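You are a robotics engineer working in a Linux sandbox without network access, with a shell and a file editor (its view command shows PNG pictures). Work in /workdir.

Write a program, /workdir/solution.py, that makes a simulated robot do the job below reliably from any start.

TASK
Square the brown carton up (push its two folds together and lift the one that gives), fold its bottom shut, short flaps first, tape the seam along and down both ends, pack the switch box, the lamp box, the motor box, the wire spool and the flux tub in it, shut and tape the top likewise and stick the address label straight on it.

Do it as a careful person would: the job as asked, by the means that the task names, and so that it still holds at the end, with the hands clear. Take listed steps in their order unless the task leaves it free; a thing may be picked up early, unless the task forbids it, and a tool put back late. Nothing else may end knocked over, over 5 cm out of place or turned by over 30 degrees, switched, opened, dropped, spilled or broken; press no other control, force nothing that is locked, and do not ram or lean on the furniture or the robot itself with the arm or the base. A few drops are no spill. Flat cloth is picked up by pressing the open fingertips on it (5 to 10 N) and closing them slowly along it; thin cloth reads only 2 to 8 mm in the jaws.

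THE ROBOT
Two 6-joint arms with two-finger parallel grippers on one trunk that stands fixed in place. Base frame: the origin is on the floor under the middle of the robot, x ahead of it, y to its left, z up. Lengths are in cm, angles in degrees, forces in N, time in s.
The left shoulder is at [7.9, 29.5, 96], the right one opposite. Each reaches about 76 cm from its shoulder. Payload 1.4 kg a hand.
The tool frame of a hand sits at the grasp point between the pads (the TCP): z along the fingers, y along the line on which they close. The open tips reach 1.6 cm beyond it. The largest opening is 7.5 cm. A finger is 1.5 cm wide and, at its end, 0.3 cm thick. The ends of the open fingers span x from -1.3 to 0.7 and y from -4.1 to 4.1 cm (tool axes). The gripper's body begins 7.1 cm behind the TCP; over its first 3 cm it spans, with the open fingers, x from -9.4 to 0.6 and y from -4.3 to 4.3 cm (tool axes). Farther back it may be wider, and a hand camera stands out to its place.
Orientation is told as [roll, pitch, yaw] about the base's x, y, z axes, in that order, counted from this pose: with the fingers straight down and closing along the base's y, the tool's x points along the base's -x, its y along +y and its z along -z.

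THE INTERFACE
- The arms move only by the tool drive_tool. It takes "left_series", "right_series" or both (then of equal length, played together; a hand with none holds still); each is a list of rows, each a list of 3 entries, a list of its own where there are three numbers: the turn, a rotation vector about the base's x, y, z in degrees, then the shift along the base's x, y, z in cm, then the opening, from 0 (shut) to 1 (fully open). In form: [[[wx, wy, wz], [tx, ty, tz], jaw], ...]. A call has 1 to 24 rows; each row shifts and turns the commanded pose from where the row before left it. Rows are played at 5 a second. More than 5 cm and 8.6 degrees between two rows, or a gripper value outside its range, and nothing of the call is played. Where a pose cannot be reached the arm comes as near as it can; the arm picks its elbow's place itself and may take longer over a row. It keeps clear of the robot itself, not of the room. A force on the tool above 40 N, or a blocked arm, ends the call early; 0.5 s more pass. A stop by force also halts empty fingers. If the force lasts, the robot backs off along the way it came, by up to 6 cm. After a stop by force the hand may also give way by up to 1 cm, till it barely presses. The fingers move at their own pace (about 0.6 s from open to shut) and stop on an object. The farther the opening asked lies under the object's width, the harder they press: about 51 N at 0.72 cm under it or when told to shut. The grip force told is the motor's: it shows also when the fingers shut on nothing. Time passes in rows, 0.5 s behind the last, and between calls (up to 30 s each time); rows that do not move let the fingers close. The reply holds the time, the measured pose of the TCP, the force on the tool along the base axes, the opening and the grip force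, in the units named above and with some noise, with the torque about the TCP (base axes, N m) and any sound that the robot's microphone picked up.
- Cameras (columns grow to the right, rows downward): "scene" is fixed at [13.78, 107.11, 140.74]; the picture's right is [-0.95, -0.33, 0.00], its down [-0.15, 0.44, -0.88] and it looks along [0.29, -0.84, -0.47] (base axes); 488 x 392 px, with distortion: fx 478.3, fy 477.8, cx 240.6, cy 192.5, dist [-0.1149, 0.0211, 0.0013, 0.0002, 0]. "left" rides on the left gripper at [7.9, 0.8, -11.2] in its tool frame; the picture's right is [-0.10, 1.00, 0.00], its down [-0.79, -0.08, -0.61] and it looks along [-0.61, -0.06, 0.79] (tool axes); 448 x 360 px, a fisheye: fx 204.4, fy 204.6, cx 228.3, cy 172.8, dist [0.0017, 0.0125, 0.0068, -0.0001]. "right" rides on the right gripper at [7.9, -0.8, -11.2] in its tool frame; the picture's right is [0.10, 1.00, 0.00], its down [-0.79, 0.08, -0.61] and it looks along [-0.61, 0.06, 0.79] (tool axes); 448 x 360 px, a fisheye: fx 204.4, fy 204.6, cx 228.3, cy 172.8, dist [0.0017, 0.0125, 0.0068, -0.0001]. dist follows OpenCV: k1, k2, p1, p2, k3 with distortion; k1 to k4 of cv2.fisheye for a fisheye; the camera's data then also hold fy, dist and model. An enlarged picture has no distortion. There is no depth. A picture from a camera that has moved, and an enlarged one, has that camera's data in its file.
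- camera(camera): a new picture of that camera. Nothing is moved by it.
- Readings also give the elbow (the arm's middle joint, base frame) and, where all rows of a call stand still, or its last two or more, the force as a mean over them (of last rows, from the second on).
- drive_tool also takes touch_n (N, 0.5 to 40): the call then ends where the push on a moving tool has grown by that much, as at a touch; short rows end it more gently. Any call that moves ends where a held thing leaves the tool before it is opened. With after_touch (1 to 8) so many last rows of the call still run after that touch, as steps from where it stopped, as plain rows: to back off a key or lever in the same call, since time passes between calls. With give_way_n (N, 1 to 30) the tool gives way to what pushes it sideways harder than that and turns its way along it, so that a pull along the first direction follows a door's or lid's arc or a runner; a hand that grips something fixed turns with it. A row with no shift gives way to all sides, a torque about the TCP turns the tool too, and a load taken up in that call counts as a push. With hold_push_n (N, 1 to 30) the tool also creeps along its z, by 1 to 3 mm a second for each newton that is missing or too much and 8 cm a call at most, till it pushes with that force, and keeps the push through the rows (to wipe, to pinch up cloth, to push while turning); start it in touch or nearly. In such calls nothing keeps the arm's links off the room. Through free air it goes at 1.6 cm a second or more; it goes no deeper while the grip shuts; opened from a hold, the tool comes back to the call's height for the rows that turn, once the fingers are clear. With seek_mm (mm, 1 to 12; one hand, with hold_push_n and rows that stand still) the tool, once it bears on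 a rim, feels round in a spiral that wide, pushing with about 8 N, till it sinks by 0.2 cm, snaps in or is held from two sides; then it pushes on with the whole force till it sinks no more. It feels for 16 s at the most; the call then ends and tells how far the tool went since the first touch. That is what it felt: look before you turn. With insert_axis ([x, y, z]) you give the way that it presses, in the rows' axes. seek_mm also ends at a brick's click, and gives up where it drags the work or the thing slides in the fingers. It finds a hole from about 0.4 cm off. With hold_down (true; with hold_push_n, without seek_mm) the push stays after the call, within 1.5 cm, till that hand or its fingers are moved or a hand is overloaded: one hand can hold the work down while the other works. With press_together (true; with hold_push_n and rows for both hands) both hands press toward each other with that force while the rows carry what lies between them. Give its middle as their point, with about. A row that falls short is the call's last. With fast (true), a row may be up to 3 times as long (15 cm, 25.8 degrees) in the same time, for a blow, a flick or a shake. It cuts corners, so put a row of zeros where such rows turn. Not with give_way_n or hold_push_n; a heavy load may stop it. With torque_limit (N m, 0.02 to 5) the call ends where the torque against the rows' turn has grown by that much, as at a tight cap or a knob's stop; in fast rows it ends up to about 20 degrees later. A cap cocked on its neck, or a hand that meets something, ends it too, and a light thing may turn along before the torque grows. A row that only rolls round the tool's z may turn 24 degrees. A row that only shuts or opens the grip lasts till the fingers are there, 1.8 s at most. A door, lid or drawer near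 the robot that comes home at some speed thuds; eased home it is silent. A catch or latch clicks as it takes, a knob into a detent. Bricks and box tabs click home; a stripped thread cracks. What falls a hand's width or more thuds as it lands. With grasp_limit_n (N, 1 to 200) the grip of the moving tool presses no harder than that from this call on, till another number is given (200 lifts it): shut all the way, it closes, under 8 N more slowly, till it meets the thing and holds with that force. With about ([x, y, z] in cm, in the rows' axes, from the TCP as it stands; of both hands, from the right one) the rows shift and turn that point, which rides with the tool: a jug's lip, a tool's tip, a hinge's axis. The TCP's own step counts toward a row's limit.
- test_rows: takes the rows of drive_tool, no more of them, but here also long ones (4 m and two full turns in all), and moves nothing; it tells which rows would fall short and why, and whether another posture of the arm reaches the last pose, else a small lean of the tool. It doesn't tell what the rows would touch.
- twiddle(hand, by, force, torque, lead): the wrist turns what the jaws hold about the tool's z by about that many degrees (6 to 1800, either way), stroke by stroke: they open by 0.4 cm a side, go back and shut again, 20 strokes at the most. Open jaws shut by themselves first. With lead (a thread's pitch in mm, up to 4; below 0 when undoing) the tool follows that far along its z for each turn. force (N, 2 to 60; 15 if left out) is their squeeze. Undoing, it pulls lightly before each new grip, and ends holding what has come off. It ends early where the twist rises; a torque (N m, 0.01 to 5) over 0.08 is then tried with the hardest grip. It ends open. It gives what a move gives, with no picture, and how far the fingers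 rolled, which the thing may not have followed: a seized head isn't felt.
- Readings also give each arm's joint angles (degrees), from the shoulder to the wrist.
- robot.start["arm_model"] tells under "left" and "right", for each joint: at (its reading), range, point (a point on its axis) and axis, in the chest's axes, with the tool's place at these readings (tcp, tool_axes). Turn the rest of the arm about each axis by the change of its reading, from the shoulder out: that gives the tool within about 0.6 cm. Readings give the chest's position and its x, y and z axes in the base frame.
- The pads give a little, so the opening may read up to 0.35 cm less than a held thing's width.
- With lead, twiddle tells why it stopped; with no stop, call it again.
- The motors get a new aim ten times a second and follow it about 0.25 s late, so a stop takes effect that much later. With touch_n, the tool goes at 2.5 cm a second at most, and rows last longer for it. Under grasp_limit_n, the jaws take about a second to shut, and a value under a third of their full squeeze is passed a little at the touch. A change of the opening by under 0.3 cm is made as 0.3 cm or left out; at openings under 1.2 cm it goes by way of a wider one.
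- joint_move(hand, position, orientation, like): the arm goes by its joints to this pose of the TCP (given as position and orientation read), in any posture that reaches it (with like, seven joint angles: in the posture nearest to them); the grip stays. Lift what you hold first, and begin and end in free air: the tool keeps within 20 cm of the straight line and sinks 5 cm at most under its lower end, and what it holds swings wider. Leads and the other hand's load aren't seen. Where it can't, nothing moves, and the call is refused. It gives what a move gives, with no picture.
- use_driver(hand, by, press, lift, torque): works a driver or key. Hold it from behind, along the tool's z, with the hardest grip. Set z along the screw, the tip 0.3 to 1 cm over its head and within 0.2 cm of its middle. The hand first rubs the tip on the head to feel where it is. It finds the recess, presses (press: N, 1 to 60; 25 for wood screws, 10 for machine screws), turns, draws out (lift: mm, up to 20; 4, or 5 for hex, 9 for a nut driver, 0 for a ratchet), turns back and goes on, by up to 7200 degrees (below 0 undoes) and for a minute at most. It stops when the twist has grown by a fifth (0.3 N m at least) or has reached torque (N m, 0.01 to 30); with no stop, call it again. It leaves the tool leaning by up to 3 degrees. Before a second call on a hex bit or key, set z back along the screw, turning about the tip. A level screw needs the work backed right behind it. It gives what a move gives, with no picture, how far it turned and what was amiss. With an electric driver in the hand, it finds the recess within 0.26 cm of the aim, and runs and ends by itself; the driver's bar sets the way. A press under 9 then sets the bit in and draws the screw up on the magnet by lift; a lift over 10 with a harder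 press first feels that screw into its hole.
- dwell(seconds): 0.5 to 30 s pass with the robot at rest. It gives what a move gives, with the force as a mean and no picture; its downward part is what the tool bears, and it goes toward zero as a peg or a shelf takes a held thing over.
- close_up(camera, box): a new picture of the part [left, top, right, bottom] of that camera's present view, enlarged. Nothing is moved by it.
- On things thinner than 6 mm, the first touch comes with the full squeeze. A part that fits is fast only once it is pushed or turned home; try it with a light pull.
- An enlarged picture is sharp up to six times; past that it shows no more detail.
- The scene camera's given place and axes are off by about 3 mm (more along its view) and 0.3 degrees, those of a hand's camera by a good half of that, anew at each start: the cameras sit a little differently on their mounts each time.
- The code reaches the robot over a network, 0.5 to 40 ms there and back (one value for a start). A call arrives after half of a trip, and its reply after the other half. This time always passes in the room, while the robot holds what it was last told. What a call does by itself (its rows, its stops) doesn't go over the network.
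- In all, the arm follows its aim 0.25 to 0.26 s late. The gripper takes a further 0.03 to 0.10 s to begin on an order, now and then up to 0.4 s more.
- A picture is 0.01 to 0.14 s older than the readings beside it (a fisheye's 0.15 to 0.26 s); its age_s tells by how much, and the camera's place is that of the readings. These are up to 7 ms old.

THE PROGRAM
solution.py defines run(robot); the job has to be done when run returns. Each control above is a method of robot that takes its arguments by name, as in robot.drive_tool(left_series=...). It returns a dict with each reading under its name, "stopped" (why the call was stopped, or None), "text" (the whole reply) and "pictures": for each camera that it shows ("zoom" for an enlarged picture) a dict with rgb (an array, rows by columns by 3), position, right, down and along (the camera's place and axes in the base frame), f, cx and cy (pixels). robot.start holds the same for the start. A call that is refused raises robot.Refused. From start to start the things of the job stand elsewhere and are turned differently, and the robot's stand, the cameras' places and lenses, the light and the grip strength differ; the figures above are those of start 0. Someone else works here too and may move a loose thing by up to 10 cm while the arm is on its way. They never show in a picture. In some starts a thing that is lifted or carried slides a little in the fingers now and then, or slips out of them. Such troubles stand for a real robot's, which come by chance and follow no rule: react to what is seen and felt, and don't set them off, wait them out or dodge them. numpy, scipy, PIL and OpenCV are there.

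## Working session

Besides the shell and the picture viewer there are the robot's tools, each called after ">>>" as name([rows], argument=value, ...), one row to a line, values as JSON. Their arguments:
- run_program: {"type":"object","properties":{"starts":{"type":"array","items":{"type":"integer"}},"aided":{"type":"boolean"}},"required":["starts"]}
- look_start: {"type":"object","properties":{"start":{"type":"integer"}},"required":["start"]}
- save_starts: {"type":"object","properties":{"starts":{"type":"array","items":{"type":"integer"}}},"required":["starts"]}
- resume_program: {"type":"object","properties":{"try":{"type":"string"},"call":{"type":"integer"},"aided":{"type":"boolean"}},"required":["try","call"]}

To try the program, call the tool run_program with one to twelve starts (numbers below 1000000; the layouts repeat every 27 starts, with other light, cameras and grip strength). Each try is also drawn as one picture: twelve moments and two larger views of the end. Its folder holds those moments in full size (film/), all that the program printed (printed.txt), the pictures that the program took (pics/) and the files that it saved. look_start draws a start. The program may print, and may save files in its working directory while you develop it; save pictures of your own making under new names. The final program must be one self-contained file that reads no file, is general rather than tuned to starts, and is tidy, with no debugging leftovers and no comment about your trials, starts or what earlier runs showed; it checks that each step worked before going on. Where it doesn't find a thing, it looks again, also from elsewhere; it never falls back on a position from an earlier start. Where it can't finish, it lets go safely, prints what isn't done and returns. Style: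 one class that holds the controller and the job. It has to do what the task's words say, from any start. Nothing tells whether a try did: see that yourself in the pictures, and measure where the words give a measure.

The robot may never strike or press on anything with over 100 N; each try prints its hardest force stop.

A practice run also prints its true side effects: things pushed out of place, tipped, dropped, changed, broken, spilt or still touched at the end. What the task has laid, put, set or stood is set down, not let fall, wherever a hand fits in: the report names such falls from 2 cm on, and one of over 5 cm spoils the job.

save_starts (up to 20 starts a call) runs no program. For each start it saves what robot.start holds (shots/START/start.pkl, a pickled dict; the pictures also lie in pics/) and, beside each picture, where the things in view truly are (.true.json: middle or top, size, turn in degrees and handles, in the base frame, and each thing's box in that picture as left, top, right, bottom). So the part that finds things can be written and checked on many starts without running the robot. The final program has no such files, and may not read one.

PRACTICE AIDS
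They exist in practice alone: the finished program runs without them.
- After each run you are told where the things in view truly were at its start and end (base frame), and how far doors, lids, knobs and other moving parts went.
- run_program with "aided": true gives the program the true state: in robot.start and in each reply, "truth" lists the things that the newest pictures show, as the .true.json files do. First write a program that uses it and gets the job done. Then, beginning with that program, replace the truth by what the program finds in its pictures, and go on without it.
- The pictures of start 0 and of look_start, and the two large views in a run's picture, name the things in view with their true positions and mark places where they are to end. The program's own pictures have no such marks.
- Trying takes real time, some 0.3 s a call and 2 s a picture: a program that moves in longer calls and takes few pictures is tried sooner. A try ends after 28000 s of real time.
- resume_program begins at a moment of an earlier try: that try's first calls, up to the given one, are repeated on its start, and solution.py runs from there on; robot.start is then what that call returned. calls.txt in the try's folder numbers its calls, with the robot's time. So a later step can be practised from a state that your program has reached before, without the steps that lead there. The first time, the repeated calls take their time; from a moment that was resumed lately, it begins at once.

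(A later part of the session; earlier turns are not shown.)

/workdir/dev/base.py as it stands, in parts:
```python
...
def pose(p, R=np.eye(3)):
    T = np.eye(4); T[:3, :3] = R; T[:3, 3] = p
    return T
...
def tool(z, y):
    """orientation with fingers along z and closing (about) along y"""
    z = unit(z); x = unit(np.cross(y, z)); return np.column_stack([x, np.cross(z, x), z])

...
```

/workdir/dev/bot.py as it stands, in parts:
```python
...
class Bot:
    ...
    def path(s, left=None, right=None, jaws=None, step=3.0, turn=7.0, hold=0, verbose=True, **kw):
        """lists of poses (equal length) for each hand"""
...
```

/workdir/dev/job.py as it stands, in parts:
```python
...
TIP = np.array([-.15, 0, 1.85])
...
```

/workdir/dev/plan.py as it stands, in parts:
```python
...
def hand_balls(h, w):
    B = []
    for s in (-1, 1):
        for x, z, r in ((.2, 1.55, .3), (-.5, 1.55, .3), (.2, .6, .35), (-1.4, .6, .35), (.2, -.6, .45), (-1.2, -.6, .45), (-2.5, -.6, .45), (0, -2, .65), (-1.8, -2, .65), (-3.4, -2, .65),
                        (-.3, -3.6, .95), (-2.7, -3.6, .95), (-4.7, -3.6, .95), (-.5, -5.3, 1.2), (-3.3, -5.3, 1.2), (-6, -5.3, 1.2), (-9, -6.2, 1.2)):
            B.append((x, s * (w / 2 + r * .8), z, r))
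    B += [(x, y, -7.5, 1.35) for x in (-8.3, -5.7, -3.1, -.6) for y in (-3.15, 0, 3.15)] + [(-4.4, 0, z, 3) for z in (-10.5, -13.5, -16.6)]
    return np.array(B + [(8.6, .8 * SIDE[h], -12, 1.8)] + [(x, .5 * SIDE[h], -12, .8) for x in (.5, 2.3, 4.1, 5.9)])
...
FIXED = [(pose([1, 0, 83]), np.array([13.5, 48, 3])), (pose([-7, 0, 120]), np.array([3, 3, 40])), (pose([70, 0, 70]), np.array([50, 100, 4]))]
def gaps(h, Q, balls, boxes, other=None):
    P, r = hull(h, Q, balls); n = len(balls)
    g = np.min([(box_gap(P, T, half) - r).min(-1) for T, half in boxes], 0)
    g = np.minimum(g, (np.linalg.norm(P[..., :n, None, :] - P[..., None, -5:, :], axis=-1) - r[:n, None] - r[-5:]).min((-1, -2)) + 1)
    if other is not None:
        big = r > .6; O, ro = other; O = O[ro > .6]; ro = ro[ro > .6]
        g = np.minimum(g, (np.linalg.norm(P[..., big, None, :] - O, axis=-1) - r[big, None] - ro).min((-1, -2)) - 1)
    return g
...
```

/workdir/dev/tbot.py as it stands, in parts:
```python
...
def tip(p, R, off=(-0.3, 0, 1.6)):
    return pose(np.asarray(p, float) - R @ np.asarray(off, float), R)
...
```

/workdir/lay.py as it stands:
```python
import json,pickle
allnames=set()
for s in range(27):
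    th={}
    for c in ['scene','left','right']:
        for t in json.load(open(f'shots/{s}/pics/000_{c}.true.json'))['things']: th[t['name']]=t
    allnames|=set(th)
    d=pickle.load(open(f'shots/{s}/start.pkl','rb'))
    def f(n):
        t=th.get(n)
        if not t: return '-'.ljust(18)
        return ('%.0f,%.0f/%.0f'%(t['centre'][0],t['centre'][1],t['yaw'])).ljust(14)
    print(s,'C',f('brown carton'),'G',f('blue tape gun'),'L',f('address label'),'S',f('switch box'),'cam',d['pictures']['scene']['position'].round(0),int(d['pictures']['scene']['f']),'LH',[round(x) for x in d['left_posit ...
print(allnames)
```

```bash
cd /workdir; cat dev/plan.py dev/box.py dev/job.py
```

```text
from base import *
def spin(k, deg):
    """stack of rotations about the base axis k"""
    a = np.radians(np.asarray(deg, float)); R = np.zeros(a.shape + (3, 3)); i, j = (k + 1) % 3, (k + 2) % 3
    R[..., k, k] = 1; R[..., i, i] = R[..., j, j] = np.cos(a); R[..., j, i] = np.sin(a); R[..., i, j] = -np.sin(a)
    return R
def links(h, Q):
    sg = SIDE[h]; Q = np.asarray(Q, float); Rb = spin(2, -sg * Q[..., 0])
    P0 = np.array([6, 30 * sg, 96.0]) + 2 * Rb[..., 0]
    P1 = P0 + L1 * (Rb @ spin(1, Q[..., 1]))[..., 2]
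    P2 = P1 + L2 * (Rb @ spin(1, Q[..., 1] + Q[..., 2] - BEND))[..., 2]
    Rd = Rb @ spin(1, Q[..., 1] + Q[..., 2] + Q[..., 3]); P3 = P2 + L3 * Rd[..., 2]
    R = Rd @ spin(0, -sg * (Q[..., 4] - 90)) @ spin(2, -sg * Q[..., 5])
    return P0, P1, P2, P3, Rd, R
def hand_balls(h, w):
    B = []
    for s in (-1, 1):
        for x, z, r in ((.2, 1.55, .3), (-.5, 1.55, .3), (.2, .6, .35), (-1.4, .6, .35), (.2, -.6, .45), (-1.2, -.6, .45), (-2.5, -.6, .45), (0, -2, .65), (-1.8, -2, .65), (-3.4, -2, .65),
                        (-.3, -3.6, .95), (-2.7, -3.6, .95), (-4.7, -3.6, .95), (-.5, -5.3, 1.2), (-3.3, -5.3, 1.2), (-6, -5.3, 1.2), (-9, -6.2, 1.2)):
            B.append((x, s * (w / 2 + r * .8), z, r))
    B += [(x, y, -7.5, 1.35) for x in (-8.3, -5.7, -3.1, -.6) for y in (-3.15, 0, 3.15)] + [(-4.4, 0, z, 3) for z in (-10.5, -13.5, -16.6)]
    return np.array(B + [(8.6, .8 * SIDE[h], -12, 1.8)] + [(x, .5 * SIDE[h], -12, .8) for x in (.5, 2.3, 4.1, 5.9)])
def hull(h, Q, balls):
    """centres (..., n, 3) and radii of the balls that cover the arm and the hand"""
    P0, P1, P2, P3, Rd, R = links(h, Q)
    hand = P3[..., None, :] + (balls[:, :3] - WRIST) @ np.swapaxes(R, -1, -2)
    arm = [P3 - 4.6 * Rd[..., 0], (P2 + P3) / 2] + [P2 + (P1 - P2) * s for s in np.linspace(0, 1, 7)] + [P1 + (P0 - P1) * s for s in np.linspace(.2, 1, 5)]
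    return np.concatenate([hand, np.stack(arm, -2)], -2), np.r_[balls[:, 3], 3.6, 3.3, 3.6, [3.3] * 5, 4.8, [3.6] * 4, 4.5]
def box_gap(P, T, half):
    d = np.abs(app(inv(T), P)) - half
    return np.linalg.norm(np.maximum(d, 0), axis=-1) + np.minimum(d.max(-1), 0)
FIXED = [(pose([1, 0, 83]), np.array([13.5, 48, 3])), (pose([-7, 0, 120]), np.array([3, 3, 40])), (pose([70, 0, 70]), np.array([50, 100, 4]))]
def gaps(h, Q, balls, boxes, other=None):
    P, r = hull(h, Q, balls); n = len(balls)
    g = np.min([(box_gap(P, T, half) - r).min(-1) for T, half in boxes], 0)
    g = np.minimum(g, (np.linalg.norm(P[..., :n, None, :] - P[..., None, -5:, :], axis=-1) - r[:n, None] - r[-5:]).min((-1, -2)) + 1)
    if other is not None:
        big = r > .6; O, ro = other; O = O[ro > .6]; ro = ro[ro > .6]
        g = np.minimum(g, (np.linalg.norm(P[..., big, None, :] - O, axis=-1) - r[big, None] - ro).min((-1, -2)) - 1)
    return g
def route(h, a, b, gap, want=2.5, seed=0):
    """joint path from a to b that keeps clear, or None"""
    rng = np.random.default_rng(seed); ga, gb = gap(np.array([a, b])); weight = np.array([1, 1, .8, .45, .4, .25])
    def line(p, q): return p + (q - p) * np.linspace(0, 1, int(np.abs((q - p) * weight).max() / 1.5) + 2)[:, None]
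    def clear(p, q):
        Q = line(p, q); far = lambda e: np.linalg.norm((Q - e) * weight, axis=1)
        need = np.minimum(want, np.minimum(ga - .35 + .12 * far(a), gb - .35 + .12 * far(b)))
        return (gap(Q[::4]) >= need[::4]).all() and (gap(Q) >= need).all()
    if clear(a, b): return [a, b]
    trees = [[(a, None)], [(b, None)]]
    for n in range(500):
        mine, theirs = trees[n % 2], trees[1 - n % 2]; s = rng.random()
        q = np.clip(a + (b - a) * s + [0, -8, 0, 0, 0, 0] + rng.normal(size=6) * [10, 14, 16, 16, 14, 14] * (1 + n / 200), LIM[:, 0] + 5, LIM[:, 1] - 5)
        near = lambda tree: sorted(tree, key=lambda k: np.linalg.norm((k[0] - q) * weight))
        k = near(mine)[0]; d = np.linalg.norm((q - k[0]) * weight); q = k[0] + (q - k[0]) * min(1, rng.uniform(6, 25) / d)
        if not clear(k[0], q): continue
        mine.append((q, k))
        for m in near(theirs)[:2]:
            if clear(q, m[0]):
                def back(k): return [] if k is None else back(k[1]) + [k[0]]
                way = back(mine[-1]) + back(m)[::-1]; way = way[::-1] if n % 2 else way; i = 0
                while i < len(way) - 2:
                    j = next(j for j in range(len(way) - 1, i, -1) if j == i + 1 or clear(way[i], way[j])); way = way[:i + 1] + way[j:]; i += 1
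                return way
    return None
def angles(h, p, R):
    """joint angles for stacks of tool places, and the margin to the nearest limit"""
    sg = SIDE[h]; W = p + R @ WRIST - [6, 30 * sg, 96.0]; az = np.degrees(np.arctan2(W[..., 1], W[..., 0])); M = spin(2, -az) @ R
    pitch = np.arctan2(M[..., 0, 2], M[..., 2, 2]); pitch = np.where(pitch < -1, pitch + 2 * np.pi, pitch)
    r = np.hypot(W[..., 0], W[..., 1]) - 2 - L3 * np.sin(pitch); z = W[..., 2] - L3 * np.cos(pitch); D = np.hypot(r, z)
    e = np.arccos(np.clip((D * D - L1 * L1 - L2 * L2) / (2 * L1 * L2), -1, 1)); a = np.arctan2(r, z) - np.arctan2(L2 * np.sin(e), L1 + L2 * np.cos(e))
    Q = np.stack([-sg * az, np.degrees(a), np.degrees(e) + BEND, np.degrees(pitch - a - e) - BEND, 90 + sg * np.degrees(np.arcsin(np.clip(M[..., 1, 2], -1, 1))), -sg * np.degrees(np.arctan2(M[..., 1, 0], M[..., 1, 1]))], -1)
    return Q, np.minimum(np.minimum(Q - LIM[:, 0], LIM[:, 1] - Q).min(-1), 4 * (L1 + L2 - D))
def leanings(most=60, step=10):
    t = np.arange(-most, most + 1, step); a, b, c = [v.ravel() for v in np.meshgrid(t, t, np.arange(-180, 180, 15))]; k = np.hypot(a, b) <= most
    return Rot.from_rotvec(np.radians(np.c_[a, b, 0 * a][k])).as_matrix() @ spin(2, c[k]) @ R0
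LEANINGS = leanings()
def choose(h, points, gap, like=None, Rs=LEANINGS, off=np.array([-.15, 0, 1.85])):
    """the orientation that serves best at all these fingertip places; gap: list of functions"""
    Q, m = angles(h, np.asarray(points)[:, None] - Rs @ off, Rs); m = m.min(0); k = np.flatnonzero(m > 4)
    if not len(k): raise RuntimeError('no pose')
    g = np.min([f(q[k]) for f, q in zip(gap, Q)], 0); s = np.minimum(m[k], 25) / 10 + np.minimum(g, 2) * 2 + np.minimum(g, 4) * .2 + (like(Rs[k]) if like else 0)
    i = s.argmax(); print('   choose', h, to_rpy(Rs[k[i]]).round(0), 'z', Rs[k[i]][:, 2].round(2), 'margin %.0f gap %.1f' % (m[k[i]], g[i]))
    return Rs[k[i]]
from plan import *
TIP = np.array([-.15, 0, 1.85])
OUT = {'L': -X, 'R': X, 'N': -Y, 'F': Y}
def hinge(S, k):
    n = OUT[k]; p = n * (10.67 if k in 'LR' else 7.67) - Z * (.4 if k in 'LR' else 0)
    return S @ pose(p, np.column_stack([np.cross(n, Z), n, Z]))
def flap_point(S, k, a, r, out=0., along=0.):
    return app(hinge(S, k) @ pose([0, 0, 0], rot(X, a)), [along, .5 + out, r])
def shell(S, ang, depth=18.7):
    out = []
    for k in 'LRNF':
        W = hinge(S, k); hl = 7.85 if k in 'LR' else 10.85
        out += [(W @ pose(-Z * depth / 2), np.array([hl, .18, depth / 2])), (W @ pose([0, 0, 0], rot(X, ang.get(k, 0))) @ pose(Z * 3.75), np.array([hl - .5, .18, 3.75]))]
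    return out
from tbot import *
def parts(b): return {t['name'].replace('brown carton','').strip(): t for t in b.now.get('truth', []) if t['name'].startswith('brown carton')}
def shear(b):
    w = [180 - v['now'] if 'back' in k else v['now'] for k, v in parts(b).items() if k.endswith('wall')]
    return w[0] if w else 90.0
def carton(b):
    """true pose of the wall box: x to the right wall, y to the front wall, z to the top"""
    t = parts(b); th = np.radians(shear(b)); A = []; B = []; s = np.array([np.cos(th), -np.sin(th), 0]) * 7.5
    mid = {'front': -s + Y * .17, 'back': s - Y * .17, 'left': -X * 10.67, 'right': X * 10.67}
    for k, v in t.items():
        w = k.split()
        if k == '': A.append(mid['front']); B.append(v['centre'])
        elif k.endswith('wall'):
            A.append(mid[w[0]]); B.append(v['centre'])
        elif k.endswith('flap'):
            A.append(mid[w[0]] + Z * (5.6 if w[0] in ('front', 'back') else 5.2) * (1 if w[1] == 'top' else -1)); B.append(v['pivot'])
    A = np.array(A); B = np.array(B); R = Rot.align_vectors(B - B.mean(0), A - A.mean(0))[0].as_matrix()
    T = pose(B.mean(0) - R @ A.mean(0), R); e = np.abs(app(T, A) - B).max()
    if e > .3 or len(A) < 4: print('carton fit', len(A), e)
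    return T
def report(b, tag=''):
    try:
        C = carton(b); s = '%s x%s z%s' % (C[:3, 3].round(1), C[:3, 0].round(2), C[:3, 2].round(2))
    except Exception as e: s = '?'
    print('#%d' % b.n, tag, s, 'w%.0f' % shear(b), ' '.join('%s=%.0f' % (''.join(w[0] for w in k.split()[:2]), v['now']) for k, v in sorted(parts(b).items()) if k.endswith('flap')), b.now['stopped'] or '', *sounds(b))
TIP = np.array([-.15, 0, 1.85])
def side_pose(h, p, al, phi, yaw):
    sg = SIDE[h]; a = np.radians(al); z = np.array([0, -sg * np.sin(a), -np.cos(a)]); x = np.array([0, -sg * np.cos(a), np.sin(a)])
    return tip(p, rot(Z, yaw) @ rot(Y, phi) @ np.column_stack([x, np.cross(z, x), z]), (.3, 0, 1.85))
def tumble(b, goal, F=6, up=1.0):
    C = carton(b); ax = C[:3, 0] * np.sign(C[1, 0]); yaw = np.degrees(np.arctan2(ax[1], ax[0])) - 90; c = C[:3, 3]
    def low(R): return max(np.abs(R[2, 1]) * 7.85 + np.abs(R[2, 2]) * e for e in [5.95 if (closed and R[2, 2] > 0) else 13.1])
    closed = all(v['now'] > 70 for k, v in parts(b).items() if 'bottom' in k)
    def hands(s, gap, f, lift=0):
        yw = yaw * (1 - s); R = rot(Z, yw) @ rot(Y, 90 * s) @ rot(Z, -yaw); Rc = R @ C[:3, :3]
        p = np.r_[c[:2] * (1 - s) + np.array(goal) * s, 74 + low(Rc) + lift] + R @ Z * up; a = R @ ax
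        L = side_pose('left', p + a * (10.85 + gap), 48, -62 + 90 * s, yw)
        Rr = tip(p - a * (10.85 + gap), rot(Z, yw) @ rot(Y, -50 + 55 * s) @ rpy(40, 0, 0), TIP)
        return loaded('left', L, -a * f, p + a * 10.85), loaded('right', Rr, a * f, p - a * 10.85)
    def go(*ks, **kw):
        w = [hands(*k) for k in ks]; b.mv(left=[a for a, _ in w], right=[a for _, a in w], verbose=False, **kw)
    L, R = hands(0, 3, 0); b.sw(left=shifted(L, [0, 3, 8]), right=shifted(R, [0, -3, 8]), jaws={'left': .85, 'right': 0}, verbose=False)
    go((0, 2.5, 0)); report(b, 'beside')
    go((0, 0, 0), (0, 0, F), step=1, hold=1); report(b, 'squeezed'); b.show()
    go(*[(s, 0, F, 1.2) for s in np.linspace(0, .5, 7)], step=1.5, turn=4); report(b, 'half'); b.see(c, 55)
    go(*[(s, 0, F, 1.2) for s in np.linspace(.5, 1, 7)[1:]], step=1.5, turn=4); report(b, 'turned')
    go((1, 0, F, -.5), step=.7, hold=1); report(b, 'down'); b.show()
    go((1, 0, 0, -.3), (1, 3, 0), step=1); report(b, 'free')
    L, R = hands(1, 5, 0); b.mv(left=shifted(L, [-3, 0, 6]), right=shifted(R, [-3, 0, 6]), verbose=False)
def pivot(b, at, way, F=7, roll=58, loud=True):
    """squeeze the short walls at (forward, up) from the middle; way: list of (dx, z, pitch)"""
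    C = carton(b); ax = C[:3, 0] * np.sign(C[1, 0]); yaw = np.degrees(np.arctan2(ax[1], ax[0])) - 90; c = C[:3, 3]; f = rot(Z, yaw) @ X
    p0 = c + f * at[0] + Z * at[1]
    def hands(p, pitch, gap, F):
        out = []
        for h in H:
            sg = SIDE[h]; q = p + ax * sg * (10.85 + gap)
            out.append(loaded(h, tip(q, rot(Z, yaw) @ rot(Y, pitch) @ rpy(-sg * roll, 0, 0), TIP), -sg * ax * F + Z * .5 * (F > 0), q))
        return out
    def go(*ks, **kw):
        w = [hands(*k) for k in ks]; b.mv(left=[a for a, _ in w], right=[a for _, a in w], verbose=False, **kw)
    def tell(tag):
        report(b, tag)
        if loud: print('      tips', *[app(inv(carton(b)), app(b.tat(h), TIP)).round(1) for h in H])
    pt = way[0][2]; L, R = hands(p0, pt, 3, 0); b.sw(left=shifted(L, [0, 0, 8]), right=shifted(R, [0, 0, 8]), jaws={'left': 0, 'right': 0}, verbose=False)
    go((p0, pt, 2.5, 0)); go((p0, pt, 0, 0), (p0, pt, 0, F), step=1); tell('squeezed')
    for dx, z, pt in way:
        p = np.r_[(p0 + f * dx)[:2], 74 + z]; go((p, pt, 0, F), step=1.2, turn=4); tell('%.0f %.1f' % (dx, z))
    go((p, pt, 0, 0), (p, pt, 3, 0), step=1); tell('free')
    go((p + Z * 5 - f * 3, pt - 10, 7, 0))
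def stand(b, goal, yaw1=45, length=13.1):
    """pinch the upper long flap of the lying carton and stand it up"""
    C = carton(b); ax = C[:3, 0] * np.sign(C[1, 0]); yaw = np.degrees(np.arctan2(ax[1], ax[0])) - 90; c = C[:3, 3]
    K = pose([c[0], c[1], 74 + 7.85], rot(Z, yaw)); R = tool(rot(Z, -28) @ X, Z); P = np.array([-11, -1, 7.67])
    g = lambda dn, back=0: pose(P - rot(Y, dn) @ X * back, rot(Y, dn) @ R)
    transit(b, 'right', pose([34, -24, 96], rpy(0, -20, 0))); transit(b, 'left', K @ g(22, 6), jaw=.7)
    b.mv(left=K @ g(22), step=1.5, verbose=False); report(b, 'at flap'); b.show(hands=['left']); b.grip('left', 0); report(b, 'pinched')
    def at(s, lift):
        Rr = rot(Z, yaw + (yaw1 - yaw) * s) @ rot(Y, 90 * s); z = 74 + 7.85 * np.cos(np.radians(90 * s)) + length * np.sin(np.radians(90 * s)) + lift
        return pose(np.r_[c[:2] + (np.array(goal) - c[:2]) * s, z], Rr) @ g(22 * (1 - s))
    for a in (0, .33, .66):
        b.mv(left=[at(s, 3 * s) for s in np.linspace(a, a + .34, 5)[1:]], verbose=False); report(b, 'lift %.1f' % a)
    b.see([goal[0], goal[1], 88], 55)
    b.mv(left=at(1, 0), step=.7, hold=1); report(b, 'down'); b.grip('left', .7, verbose=False); report(b, 'open')
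    T = b.tcmd('left'); b.mv(left=shifted(T, -T[:3, 2] * 6), verbose=False); report(b, 'off')
from plan import *
def plates(b):
    """boxes of the carton's walls and flaps, from the truth"""
    C = carton(b); t = parts(b); th = np.radians(shear(b)); s = np.array([np.cos(th), -np.sin(th), 0]); out = []
    for name, mid, along, hl in (('front', -s * 7.67, X, 10.85), ('back', s * 7.67, -X, 10.85), ('left', -X * 10.67, -s, 7.85), ('right', X * 10.67, s, 7.85)):
        n = np.cross(Z, along); W = C @ pose(mid, np.column_stack([along, n, Z])); out.append((W, np.array([hl, .18, 5.6])))
        for end, e in (('top', 1), ('bottom', -1)):
            k = '%s %s flap' % (name, end); a = b.truth.get('brown carton ' + k, {}).get('now', 0)
            out.append((W @ pose(Z * e * (5.6 if hl > 10 else 5.2), rot(X, e * a)) @ pose(Z * e * 3.75), np.array([hl - .6, .18, 3.75])))
    return out
def scene_boxes(b):
    out = list(FIXED)
    for n, up in (('order tray', 4.3), ('blue tape gun', 5.9), ('label feeder', 7.6)):
        if n in b.truth and not (n == 'blue tape gun' and getattr(b, 'gun', None) is not None):
            t = b.truth[n]; out.append((pose([t['centre'][0], t['centre'][1], 74], rot(Z, t['yaw'])), np.array([t['size'][0] / 2, t['size'][1] / 2, up])))
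    return out
GUN_BALLS = np.array([(x, -1.85, 0, 1.8) for x in (-14, -11, -8, -5, -2)] + [(3.6 + 2.4 * np.cos(a), .95 + 2.4 * np.sin(a), z, 3) for a in np.arange(6) * 1.047 for z in (0,)] + [(x, y, z, 1.4) for x, y in ((14.1, -5), (12.5, -3.3), (10, -3.5)) for z in (-1.6, 1.4)])
def my_balls(b, h):
    B = hand_balls(h, b.jaw[h] * 7.5)
    if h == 'right' and getattr(b, 'gun', None) is not None: B = np.vstack([B, np.c_[app(inv(b.gun), GUN_BALLS[:, :3]), GUN_BALLS[:, 3]]])
    return B
def gap_of(b, h, boxes=None):
    o = H[1 - H.index(h)]; other = hull(o, ik(o, b.tat(o))[0], my_balls(b, o)); boxes = scene_boxes(b) + (plates(b) if boxes is None else boxes); B = my_balls(b, h)
    return lambda Q: gaps(h, Q, B, boxes, other)
def transit(b, h, T, jaw=None, boxes=None, wrap=None):
    if jaw is not None: b.jaw[h] = jaw
    a = ik(h, b.tat(h))[0]; q, m = ik(h, T); gap = gap_of(b, h, boxes); t0 = time.time()
    way = route(h, a, q, gap) if m > 0 else None
    if way is None: raise RuntimeError('no route %s margin %.0f q %s gaps %s' % (h, m, q.round(0), gap(np.array([a, q]))))
    poses = [chain(h, p + (r - p) * s)[1] for p, r in zip(way, way[1:]) for s in np.linspace(0, 1, int(np.abs(r - p).max() / 4) + 2)[1:]]
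    b.mv(**{h: [wrap(P) for P in poses] if wrap else poses}, step=4.5, turn=8, verbose=False)
    if len(way) > 2: print('   route', h, len(way), '%.1fs' % (time.time() - t0))
def rim(b):
    """frame at the middle of the upper rim: x along the seam to the right end, z up; the names of the flaps at -x, +x, -y, +y; their hinge frames"""
    C = carton(b); e = np.sign(C[2, 2]); x = C[:3, 0] * np.sign(C[0, 0] - C[1, 0]); x = unit(x * [1, 1, 0]); S = pose(C[:3, 3] + Z * 5.6, np.column_stack([x, np.cross(Z, x), Z]))
    th = np.radians(shear(b)); s = np.array([np.cos(th), -np.sin(th), 0]); F = {}
    for name, mid, along in (('front', -s * 7.67, X), ('back', s * 7.67, -X), ('left', -X * 10.67, -s), ('right', X * 10.67, s)):
        p = app(C, mid) + Z * (5.6 if name in ('front', 'back') else 5.2); n = C[:3, :3] @ np.cross(Z, along); n = unit(n * np.sign(n @ (p - C[:3, 3])) * [1, 1, 0]); l = app(inv(S), p)
        key = ('L' if l[0] < 0 else 'R') if name in ('left', 'right') else ('N' if l[1] < 0 else 'F')
        F[key] = ('brown carton %s %s flap' % (name, 'top' if e > 0 else 'bottom'), p - n * .17, n)
    return S, F
def on_flap(F, a, r, out=0.):
    t = np.radians(a); _, p, n = F
    return p + r * (Z * np.cos(t) - n * np.sin(t)) + (.35 + out) * (n * np.cos(t) + Z * np.sin(t))
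def with_angles(b, **kw):
    """boxes of the carton with these flaps at these angles, a little further in"""
    S, F = rim(b); keep = {k: b.truth.get(F[k][0], {}) for k in kw}
    for k, a in kw.items(): b.truth[F[k][0]] = {'now': a}
    out = plates(b)
    for k in kw: b.truth[F[k][0]] = keep[k]
    return out
def free_gap(b, h, boxes, w=0, other=False):
    B = hand_balls(h, w); B = B[B[:, 2] < 0]; boxes = scene_boxes(b) + boxes; o = H[1 - H.index(h)]
    O = hull(o, ik(o, b.tat(o))[0], my_balls(b, o)) if other else None
    return lambda Q: gaps(h, Q, B, boxes, O)
def fold_pair(b, keys, upto, r=6.0, steps=(20, 40, 60)):
    S, F = rim(b); R = {}
    for h, k in zip(H, keys):
        an = [0, upto / 2, upto]; n = F[k][2]
        R[h] = choose(h, [on_flap(F[k], a, r, 2 * (a == 0)) for a in an], [free_gap(b, h, with_angles(b, **{j: a + 12 for j in keys})) for a in an], like=lambda Rs: -3 * np.abs(Rs[:, :, 2] @ n + .45))
    for h, k in zip(H, keys): transit(b, h, tip(on_flap(F[k], 0, r, 2.5), R[h], TIP), jaw=0)
    def go(an):
        b.mv(**{h: [tip(on_flap(F[k], a, r, .3), R[h], TIP) for a in an] for h, k in zip(H, keys)}, step=1, verbose=False)
    a0 = 0
    for a in list(steps) + [upto]:
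        go(np.linspace(a0, a, 3)); a0 = a; report(b, 'fold %d' % a); print('      ', *[b.F(h) for h in H], *[(app(b.tat(h), TIP) - on_flap(F[k], a, r, .3)).round(1) for h, k in zip(H, keys)])
    b.see(S[:3, 3], 45)
    go(np.linspace(upto, 20, 8)); report(b, 'back')
    b.mv(**{h: shifted(b.tcmd(h), F[k][2] * 4 + Z * 2) for h, k in zip(H, keys)}, verbose=False); report(b, 'off')
def fold_one(b, h, k, steps, r=6.0, rs=None, lean=-.3):
    S, F = rim(b); n = F[k][2]; upto = steps[-1]; an = [0, upto / 2, upto]
    R = choose(h, [on_flap(F[k], a, r, 2 * (a == 0)) for a in an], [free_gap(b, h, with_angles(b, **{k: a + 12}), other=True) for a in an], like=lambda Rs: -2 * np.abs(Rs[:, :, 2] @ n - lean))
    transit(b, h, tip(on_flap(F[k], 0, r, 2.5), R, TIP), jaw=0)
    def go(an):
        b.mv(**{h: [tip(on_flap(F[k], a, r, 0), R, TIP) for a in an]}, step=1, verbose=False)
    a0 = 0
    for a in steps:
        go(np.linspace(a0, a, 3)); a0 = a; report(b, 'fold %d' % a); print('      ', b.F(h), (app(b.tat(h), TIP) - on_flap(F[k], a, r, 0)).round(1))
    b.see(S[:3, 3], 45)
    go(np.linspace(upto, 60, 5)); report(b, 'back')
    b.mv(**{h: shifted(b.tcmd(h), -R[:, 2] * 4 + Z * 4)}, verbose=False); report(b, 'off'); b.see(S[:3, 3], 45); report(b, 'off')
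def lean_pose(n, lam, side=0):
    """fingers pointing inward and down, flare inward"""
    l = np.radians(lam); z = -n * np.sin(l) - Z * np.cos(l); x = n * np.cos(l) - Z * np.sin(l)
    return rot(n, side) @ np.column_stack([x, np.cross(z, x), z])
def flap_normal(F, a):
    t = np.radians(a); return F[2] * np.cos(t) + Z * np.sin(t)
def fold_both(b, keys, Rs, steps, r=6.0, f=2.5):
    S, F = rim(b); RR = dict(zip(H, Rs)); R = lambda h, a: blend(pose(Z, RR[h][0]), pose(Z, RR[h][1]), np.clip((a - 30) / 60, 0, 1))[:3, :3]
    for h, k in zip(H, keys):
        print(h, [(round(float(gap_of(b, h, with_angles(b, **{k: a + 15}))(ik(h, tip(on_flap(F[k], a, r, 1), R(h, a), TIP))[0])), 1), round(ik(h, tip(on_flap(F[k], a, r), R(h, a), TIP))[1])) for a in (0, 45, 90, 110)])
    for h, k in zip(H, keys): transit(b, h, tip(on_flap(F[k], 0, r, 2), R(h, 0), TIP), jaw=0)
    def go(an, f):
        b.mv(**{h: [loaded(h, tip(on_flap(F[k], a, r), R(h, a), TIP), -f * flap_normal(F[k], a), on_flap(F[k], a, r)) for a in an] for h, k in zip(H, keys)}, step=1, verbose=False)
    a0 = 0; go([0], 0); report(b, 'touch')
    for a in steps:
        go(np.linspace(a0, a, 3), f); a0 = a; report(b, 'fold %d' % a); print('      ', *[b.F(h) for h in H], *[(app(b.tat(h), TIP) - on_flap(F[k], a, r)).round(1) for h, k in zip(H, keys)])
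    b.see(S[:3, 3], 45)
    go(np.linspace(a0, 60, 5), 0); report(b, 'back')
    b.mv(**{h: shifted(b.tcmd(h), -R(h, 0)[:, 2] * 5) for h, k in zip(H, keys)}, verbose=False); report(b, 'off'); b.see(S[:3, 3], 45); report(b, 'off')
def zx(z, x):
    z = unit(z); y = unit(np.cross(z, x)); return np.column_stack([np.cross(y, z), y, z])
import box
from box import hinge, flap_point, shell
def turned(R0, R1, s): return rmat(np.clip(s, 0, 1) * rvec(R1 @ R0.T)) @ R0
def tip_at(b, h): return app(b.tat(h), TIP)
def fold(b, S, spec, angles_, r=6.2, f=2., most=7., say=True):
    """spec: hand -> (flap, along, orientation(a))"""
    bias = {h: np.array([0, -f, 0.]) for h in spec}; a0 = angles_[0]
    for a in angles_[1:]:
        def at(h, a):
            k, along, R = spec[h]; p = flap_point(S, k, a, r, 0, along); W = hinge(S, k)[:3, :3] @ rot(X, a)
            return loaded(h, tip(p, R(a), TIP), W @ bias[h], p)
        b.mv(**{h: [at(h, x) for x in np.linspace(a0, a, 3)[1:]] for h in spec}, step=1, verbose=False); a0 = a; txt = ''
        for h, (k, along, R) in spec.items():
            e = (hinge(S, k)[:3, :3] @ rot(X, a)).T @ (flap_point(S, k, a, r, 0, along) - tip_at(b, h))
            bias[h] = np.clip(bias[h] + 1.6 * e, [-3, -most, -3], [3, 1, 3]); txt += ' %s e%s f%s' % (h[0], e.round(1), bias[h].round(1))
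        if say: report(b, 'fold %d' % a); print('       ', txt)
def ready(b, S, spec, a=0, r=6.2, out=2):
    for h, (k, along, R) in spec.items(): transit(b, h, tip(flap_point(S, k, a, r, out, along), R(a), TIP), jaw=0)
def keyed(S, keys, zxs):
    K = [S[:3, :3] @ zx(*k) for k in zxs]
    def R(a):
        s = np.interp(a, keys, range(len(keys))); i = min(int(s), len(keys) - 2); return turned(K[i], K[i + 1], s - i)
    return R
SHORT = {'left': [([0.73, 0.08, -0.67], [-0.68, -0.01, -0.74]), ([0.63, -0.02, -0.77], [-0.77, 0.01, -0.63]), ([0.12, -0.18, -0.98], [-0.99, 0.1, -0.14])],
         'right': [([-0.17, 0.62, -0.77], [0.08, -0.8, -0.6]), ([-0.45, 0.45, -0.77], [0.1, -0.86, -0.5]), ([-0.05, 0.28, -0.95], [0.83, -0.5, -0.2])]}
def fold2(b, S, spec, seq, r=5.8, f=2., most=7., say=True):
    """spec: hand -> (flap, along, orientation(a)); seq: pairs of angles"""
    bias = {h: np.array([0, -f, 0.]) for h in spec}
    for p0, p1 in zip(seq, seq[1:]):
        def at(h, a):
            k, along, R = spec[h]; p = flap_point(S, k, a, r, 0, along); W = hinge(S, k)[:3, :3] @ rot(X, a)
            return loaded(h, tip(p, R(a), TIP), W @ bias[h], p)
        b.mv(**{h: [at(h, x) for x in np.linspace(a0, a, 4)[1:]] for h, a0, a in zip(spec, p0, p1)}, step=1, verbose=False); txt = ''
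        for (h, (k, along, R)), a in zip(spec.items(), p1):
            e = (hinge(S, k)[:3, :3] @ rot(X, a)).T @ (flap_point(S, k, a, r, 0, along) - tip_at(b, h))
            bias[h] = np.clip(bias[h] + 1.6 * e, [-3, -most, -3], [3, 0, 3]); txt += ' %s e%s f%s' % (h[0], e.round(1), bias[h].round(1))
        if say: report(b, 'fold %s' % (p1,)); print('       ', txt)
def take_gun(b, g):
    G = gun_pose(b); T = G @ g
    transit(b, 'right', shifted(T, [0, 0, 8]), jaw=.7); b.mv(right=T, step=1.5, verbose=False); settle(b, 'right', T)
    b.grip('right', 0, verbose=False); b.gun = inv(G) @ b.tat('right')
    b.mv(right=gun_cmd(shifted(G, [0, 0, 7]), b.gun), step=1.5, verbose=False)
def put_gun(b, G):
    g = b.gun; b.mv(right=gun_cmd(shifted(G, [0, 0, 7]), g), verbose=False); b.mv(right=G @ g, step=1, verbose=False); b.grip('right', .7, verbose=False); b.gun = None; b.rel('right', [0, 0, 8], verbose=False)
def tape_way(S, down=5.5, b0=-25, b1=58, half=10.85, top=.2):
    """roller places, the face normal and the lean along the seam, from the right end to the left"""
    out = []; e = S[:3, 0]; P = lambda x, z: app(S, [x, 0, z + top])
    for z in np.linspace(-down, 0, 4): out.append((P(half + 1.2, z), e, b0))
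    for a in (30, 60): t = np.radians(a); out.append((P(half + 1.2 * np.cos(t), 1.2 * np.sin(t)), e * np.cos(t) + Z * np.sin(t), b0))
    for x in np.linspace(half, -half, 12): out.append((P(x, 1.2), Z, np.interp(-x, [-6, half - 1], [b0, b1])))
    for a in (30, 60): t = np.radians(a); out.append((P(-half - 1.2 * np.sin(t), 1.2 * np.cos(t)), -e * np.sin(t) + Z * np.cos(t), b1))
    for z in np.linspace(0, -down, 4): out.append((P(-half - 1.2, z), -e, b1))
    return out
def hold_pose(S, x, z, lam=35): return tip(app(S, [x, 0, z]), lean_pose(-S[:3, 0], lam), TIP)
def hold_down(b, S, x=-7.5, f=13):
    transit(b, 'left', hold_pose(S, x, 7.5), jaw=.8)
    for z, w, ff in ((4.3, .8, 0), (2.5, .65, f * .4), (1, .5, f * .8), (.2, .42, f), (.2, .42, f)):
        T = hold_pose(S, x, z); b.mv(left=loaded('left', T, -Z * ff, app(T, TIP)), jaws={'left': w}, step=1, verbose=False); report(b, 'hold'); print('     ', app(inv(S), tip_at(b, 'left')), b.F('left'))
def roller_at(b): return app(b.tat('right') @ inv(b.gun), ROLLER)
def roll_to(b, x, z, be, fx=0, fz=0, step=.8, y=0):
    S = b.memo['S']; p = app(S, [x, y, z]); f = S[:3, :3] @ [fx, 0, fz]
    b.mv(right=gun_cmd(gun_at(p, -S[:3, 0], Z, be), b.gun, f), step=step, turn=4, verbose=False)
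    G = inv(S) @ b.tat('right') @ inv(b.gun)
    print('#%d' % b.n, (x, z, be, fx, fz), app(G, ROLLER).round(1), 'be %.0f' % np.degrees(np.arctan2(G[0, 0], -G[2, 0])), 'ax', G[:3, 2].round(2), b.F('right'), b.now['stopped'] or '', *sounds(b))
def flip(b, px=-2.5, pz=-4.6, F=6, way=None):
    S, _ = rim(b); K = shifted(S, -Z * 5.6); e = S[:3, 0]; n = S[:3, 1]; p0 = app(K, [px, 0, pz]); R = {}; off = {}
    slab = [(K, np.array([16, 7.85, 18]))]
    pts = [p0 + e * dx + Z * (z - (pz + 13.1)) for dx, z in way]
    for h in H:
        sg = SIDE[h]; P = [p + sg * n * 7.85 for p in [p0] + pts[::2]]; B = hand_balls(h, 0); B = B[B[:, 2] < -1]
        R[h] = choose(h, P, [lambda Q: gaps(h, Q, B, scene_boxes(b) + slab)] * len(P), like=lambda Rs: -3 * sg * Rs[:, :, 2] @ n, Rs=leanings(80, 10))
        transit(b, h, tip(P[0] + sg * n * 3, R[h], TIP), jaw=0)
    bias = {h: np.zeros(3) for h in H}
    def go(ps, gap, F, tag=''):
        b.mv(**{h: [loaded(h, tip(p + SIDE[h] * n * (8.1 + gap), R[h], TIP), -SIDE[h] * n * F + bias[h], p + SIDE[h] * n * 8.1) for p in ps] for h in H}, step=1, verbose=False)
        C = carton(b); a = np.degrees(np.arctan2(-C[:3, 2] @ e, -C[2, 2])); txt = ''
        for h in H:
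            d = ps[-1] + SIDE[h] * n * 8.1 - tip_at(b, h); txt += ' e%s on%s' % ((S[:3, :3].T @ d).round(1), app(inv(C), tip_at(b, h)).round(1))
            if F: bias[h] = np.clip(bias[h] + (d - n * (d @ n)) * 1.2, -2, 2)
        print('#%d' % b.n, tag, 'angle %.0f' % a, C[:3, 3].round(1), txt, *sounds(b))
    go([p0], .7, 0, 'near'); go([p0], 0, F / 2); go([p0], 0, F, 'squeezed')
    for p, w in zip(pts, way): go([p], 0, F, str(w))
    b.see(K[:3, 3], 50)
    go([pts[-1]], 0, 0, 'loose'); go([pts[-1]], 3, 0, 'free')
```

```bash
cd /workdir; cat solution.py; cat t10.py; python3 lay.py; ls runs/059_start1 runs/059_start1/pics | head -80; tail -12 runs/059_start1/calls.txt
```

```text
import sys; sys.path.insert(0,'/workdir/dev')
from job import *
def run(robot):
    b=TBot(robot,1); h='left'; p=np.array([39,27,74.1])
    b.mv(left=shifted(b.tat(h),[-2,6,6]),verbose=False)
    b.mv(left=tip(p+Z*6,rpy(-20,-10,0),TIP),verbose=False)
    for r,pt,jaw in ((0,0,0),(0,-15,0),(0,-25,0),(0,-35,0),(0,-45,0),(0,-35,.6),(0,-45,.6),(0,15,0),(-15,0,0),(-25,0,0),(-40,0,0),(-25,-15,0),(-25,0,.1)):
        R=rpy(r,pt,0); b.mv(left=tip(p+Z*2,R,TIP),jaws={h:jaw},verbose=False); out=[]
        for d in (0,3,-3):
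            q=p+Y*d; b.mv(left=loaded(h,tip(q,R,TIP),-Z*10,q),step=1.5,verbose=False); out.append((tip_at(b,h)[1],b.F(h)[1]))
        print(r,pt,jaw,'travel %.1f of 6'%(out[1][0]-out[2][0]),'F %.1f %.1f N %.1f'%(out[1][1],out[2][1],b.F(h)[2]),'z %.2f'%tip_at(b,h)[2],to_rpy(b.tat(h)).round(0)); b.mv(left=[b.tat(h),tip(p+Z*2,R,TIP)],verbose=False)
    b.dump()
import sys; sys.path.insert(0,'/workdir/dev')
from job import *
import itertools
def lying(c,yaw,s,goal,yaw1,length=5.95,lift=0):
    """frame: x along seam, z toward the open end, y up when lying"""
    a=90*s; R=rot(Z,yaw+(yaw1-yaw)*s)@rot(X,90-a); z=74+7.85*np.cos(np.radians(a))+length*np.sin(np.radians(a))+lift*s
    return pose(np.r_[np.array(c)+(np.array(goal)-c)*s,z],R)
def boxes(K): return [(K@pose([0,0,3.6]),np.array([10.85,7.85,9.5]))]
for h in H:
 for c,yaw in (((47,5),-31),((47,5),-45),((47,5),-60),((46,10),-90),((50,0),-90)):
  for goal,yaw1 in (((44,2),-40),):
    res=[]
    for along,off,fl,dn in itertools.product((-6,-3,0,3,6),range(-65,66,10),(1,-1),(0,12,22)):
        z=np.array([np.sin(np.radians(off)),0,-np.cos(np.radians(off))]); R=tool(z,fl*Y); P=np.array([along,7.67,13.1-1.3])
        ms=[];gs=[]
        B=hand_balls(h,0); B=B[B[:,2]<-3]
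        for s,back in ((0,5),(0,0),(.25,0),(.5,0),(.75,0),(1,0),(1,4)):
            K=lying(c,yaw,s,goal,yaw1); Rr=rot(X,-dn*(1-s))@R; T=K@pose(P-Rr[:,2]*back,Rr); q,m=ik(h,T); ms.append(m)
            if m<0: break
            gs.append(float(gaps(h,q,B,FIXED+boxes(K))))
        if min(ms)>0: res.append((min(min(ms)/5,min(gs)*2)-dn/30,along,off,fl,dn,round(min(ms)),round(min(gs),1)))
    print(h,c,yaw,[r[1:] for r in sorted(res)[::-1][:4]])
0 C 52,1/-116      G -                  L 52,-51/-97     S 53,26/-85      cam [ 14. 107. 141.] 478 LH [32, 23, 96] RH [27, -6, 99]
1 C 52,16/-91      G 52,-18/11      L 60,-36/-87     S 49,40/-82      cam [ 39.  94. 127.] 396 LH [25, 30, 101] RH [27, 1, 96]
2 C 46,21/-77      G 48,-14/0       L 49,-31/-85     S 42,47/110      cam [-20.  74. 109.] 478 LH [27, 41, 99] RH [27, 4, 96]
3 C 51,15/-77      G 48,-19/13      L 49,-37/-108    S 49,41/-85      cam [-31. 115. 117.] 478 LH [18, 53, 101] RH [27, 0, 96]
4 C 43,7/-98       G -                  L 47,-45/-87     S 41,32/-86      cam [  5.  91. 107.] 478 LH [20, 52, 96] RH [27, -2, 96]
5 C 41,3/8         G -                  L 49,-49/-75     S 44,30/-84      cam [ -0.  34. 218.] 478 LH [28, 57, 96] RH [27, -6, 96]
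6 C 50,11/-59      G 52,-26/1       L 47,-42/-119    S 49,37/-95      cam [-43. 109. 122.] 478 LH [24, 60, 96] RH [27, -2, 96]
7 C 39,4/-106      G -                  L 48,-52/-92     S 38,26/-87      cam [-22. 161. 132.] 478 LH [22, 50, 100] RH [27, -6, 96]
8 C 40,19/-78      G 38,-14/-4      L 41,-38/-69     S 39,41/-87      cam [-21. 120. 131.] 478 LH [33, 36, 101] RH [27, 3, 96]
9 C 52,11/-93      G 55,-22/-3      L 54,-43/-57     S 54,36/-87      cam [ -9.  88. 109.] 478 LH [20, 52, 99] RH [27, -2, 99]
10 C 53,18/-102     G 54,-16/8       L 58,-36/-71     S 50,41/-85      cam [  0. 128. 128.] 478 LH [18, 53, 102] RH [27, 0, 96]
11 C 52,18/-100     G 53,-16/5       L 50,-39/-68     S 49,41/-84      cam [-15. 125. 120.] 478 LH [17, 54, 98] RH [27, 1, 96]
12 C 48,16/-91      G 49,-17/1       L 58,-34/-87     S 50,40/-87      cam [ -1. 116. 138.] 478 LH [29, 34, 98] RH [27, 1, 96]
13 C 54,24/-96      G 52,-12/8       L 54,-32/-70     S 54,46/-89      cam [ 11. 129. 140.] 478 LH [16, 54, 99] RH [27, 5, 98]
14 C 41,13/-93      G 40,-22/0       L 42,-44/-65     S 40,36/-87      cam [-31. 106. 136.] 478 LH [31, 34, 96] RH [31, -37, 95]
15 C 53,16/-87      G 53,-16/4       L 52,-38/-73     S 43,42/174      cam [  9.  90. 125.] 478 LH [29, 36, 99] RH [27, -2, 96]
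16 C -                  G 50,-27/2       L 55,-42/-103    S 48,36/-81      cam [-132.  109.  179.] 478 LH [20, 52, 100] RH [27, 0, 96]
17 C 40,13/-90      G 40,-21/4       L 45,-40/-118    S 40,36/-87      cam [-35. 149. 127.] 478 LH [29, 38, 96] RH [27, 2, 96]
18 C 53,15/-100     G -                  L 57,-41/-101    S 53,36/-87      cam [  7.  78. 122.] 478 LH [32, 31, 96] RH [27, -1, 96]
19 C -                  G 42,-16/0       L 48,-33/-90     S 44,40/-87      cam [ 25.   0. 179.] 407 LH [34, 42, 96] RH [27, 2, 96]
20 C 42,6/-92       G -                  L 44,-46/-113    S 44,30/-87      cam [-10.  88. 111.] 478 LH [26, 59, 96] RH [27, -5, 96]
21 C 53,24/-74      G 48,-11/7       L 55,-30/-109    S 43,50/2        cam [ 21. 106. 120.] 446 LH [19, 63, 96] RH [27, 3, 96]
22 C 52,16/-88      G 55,-18/7       L 64,-36/-100    S 54,40/-87      cam [  3.  85. 105.] 474 LH [28, 34, 102] RH [27, 0, 96]
23 C 48,24/-90      G 52,-11/17      L 60,-30/-123    S 50,46/-87      cam [ 30. 110. 117.] 478 LH [19, 62, 96] RH [27, 4, 96]
24 C 53,18/-95      G 49,-19/1       L 61,-37/-85     S 48,42/-91      cam [-19.  88. 113.] 478 LH [21, 62, 96] RH [27, 2, 96]
25 C 47,22/-90      G 48,-11/4       L 48,-34/-64     S 46,45/-73      cam [-46. 100. 143.] 478 LH [19, 63, 96] RH [27, 1, 96]
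26 C 53,13/-100     G 50,-22/14      L 59,-40/-93     S 46,37/-82      cam [ 25. 108. 109.] 441 LH [23, 60, 96] RH [27, -3, 96]
{'brown carton back wall', 'brown carton left bottom flap', 'brown carton left wall', 'address label', 'switch box', 'flux tub', 'order tray', 'brown carton inside', 'blue tape gun', 'brown carton right bottom flap', 'label feeder', 'brown carton', 'motor box', 'wire spool', 'brown carton front bottom flap', 'brown carton front top flap', 'lamp box', 'brown carton left top flap', 'orange t-shirt', 'brown carton back bottom flap', 'brown carton back top flap'}
runs/059_start1:
calls.txt
film
film.png
pics
printed.txt
solution.py

runs/059_start1/pics:
265_zoom.json
265_zoom.png
275_scene.json
275_scene.png
276_zoom.json
276_zoom.png
296_zoom.json
296_zoom.png
299_zoom.json
299_zoom.png
229 339.1 s drive_tool
230 340.0 s drive_tool
231 341.0 s drive_tool
232 341.9 s drive_tool
233 343.5 s drive_tool
234 344.7 s drive_tool
235 345.9 s drive_tool
236 346.6 s drive_tool
237 346.7 s close_up
238 347.8 s drive_tool
239 349.2 s drive_tool
240 349.2 s close_up
```

View /workdir/start0/pics/000_scene.png

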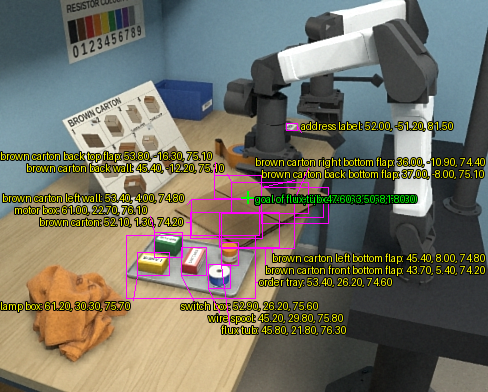

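```bash
cd /workdir; cat > t11.py <<'E'
import sys; sys.path.insert(0,'/workdir/dev')
from job import *
import itertools
def K_at(c,yaw,th,yf):
    """frame at the foot: x along seam, y toward F, z from open end to closed end"""
    return pose([c[0],c[1],74],rot(Z,yaw))@pose([0,yf,0],rot(X,-th))
def bx(K): return [(K@pose([0,-7.85,9.35]),np.array([10.85,7.85,9.35]))]
def ori(yaw,head,dn,roll):
    z=rot(Z,yaw+head)@rot(Y,dn)@X; return tool(z,Z)@rot(Z,roll)
for c,yaw in (((45,2),-31),((45,2),-15)):
  keys=[(0,7.85),(15,2),(30,-4),(48,-9.35),(60,-9.35),(70,-9.35),(80,-9.35)]
  for h,a,l in (('left',0,13.3),('right',15.7,16.5)):
    res=[]
    for head,dn,roll in itertools.product(range(-90,-30,10) if h=='left' else range(20,100,10),(20,28,36) if h=='left' else (40,50,60),range(0,360,30)):
        R=ori(yaw,head,dn,roll); ms=[];gs=[]; B=hand_balls(h,0); B=B[B[:,2]<-1]
        for th,yf in keys:
            if h=='right' and th>50: break
            K=K_at(c,yaw,th,yf); p=app(K,[0,-a,l if th<50 else 16]); T=tip(p,R,TIP); q,m=ik(h,T); ms.append(m)
            if m<0: break
            gs.append(float(gaps(h,q,B,FIXED+(bx(K) if th<40 or h=='right' else []))))
        if min(ms)>0: res.append((min(min(ms)/6,min(gs)*3),head,dn,roll,round(min(ms)),round(min(gs),1)))
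    print(h,c,yaw,[r[1:] for r in sorted(res)[::-1][:8]])
E
python3 t11.py; sed -i 's/for c,yaw in (((47,5),-31).*/for c,yaw in (((45,1),-31),((45,1),-15),((45,1),0),((48,1),-15),((45,1),-45)):/' t10.py; python3 t10.py
```

```text
left (45, 2) -31 [(-60, 20, 180, 18, 1.0), (-60, 20, 210, 19, 1.0), (-50, 20, 180, 22, 0.6), (-50, 20, 210, 23, 0.6), (-60, 28, 180, 26, 0.5), (-60, 28, 210, 27, 0.5), (-70, 36, 150, 9, 0.3), (-70, 28, 180, 6, 0.7)]
right (45, 2) -31 [(90, 40, 0, 49, 2.1), (80, 40, 0, 43, 2.0), (80, 40, 330, 47, 2.0), (70, 40, 0, 36, 1.8), (70, 40, 330, 43, 1.8), (90, 40, 210, 39, 1.8), (90, 40, 330, 52, 1.8), (80, 40, 300, 49, 1.8)]
left (45, 2) -15 [(-70, 20, 180, 20, 1.2), (-80, 20, 180, 18, 1.4), (-60, 20, 180, 25, 1.0), (-60, 20, 210, 26, 1.0), (-80, 28, 180, 25, 0.9), (-70, 20, 210, 20, 0.8), (-70, 28, 180, 28, 0.7), (-50, 20, 180, 33, 0.6)]
right (45, 2) -15 [(90, 40, 0, 45, 2.1), (90, 40, 30, 44, 2.0), (80, 40, 0, 51, 2.0), (80, 40, 30, 35, 2.0), (80, 40, 330, 53, 2.0), (70, 40, 0, 50, 1.8), (70, 40, 330, 54, 1.8), (90, 40, 330, 46, 1.8)]
left (45, 1) -31 [(0, 45, 1, 12, 7, 0.5), (-3, 45, 1, 12, 6, 0.5), (-6, 45, 1, 12, 7, 0.5), (0, 45, 1, 22, 14, 0.5)]
left (45, 1) -15 [(0, 55, 1, 22, 0, 0.1), (0, 65, 1, 0, 6, -0.5), (-3, 65, 1, 0, 3, -0.5), (-6, 65, 1, 12, 4, -0.5)]
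left (45, 1) 0 []
left (48, 1) -15 [(0, 55, 1, 12, 0, 0.1), (0, 55, 1, 22, 3, 0.1), (-3, 55, 1, 22, 4, 0.1), (-6, 55, 1, 22, 4, 0.1)]
left (45, 1) -45 [(-3, 25, 1, 22, 11, 1.1), (-6, 25, 1, 22, 11, 1.1), (6, 35, 1, 12, 10, 0.9), (3, 35, 1, 12, 9, 0.9)]
right (45, 1) -31 []
right (45, 1) -15 []
right (45, 1) 0 []
right (48, 1) -15 []
right (45, 1) -45 []
```

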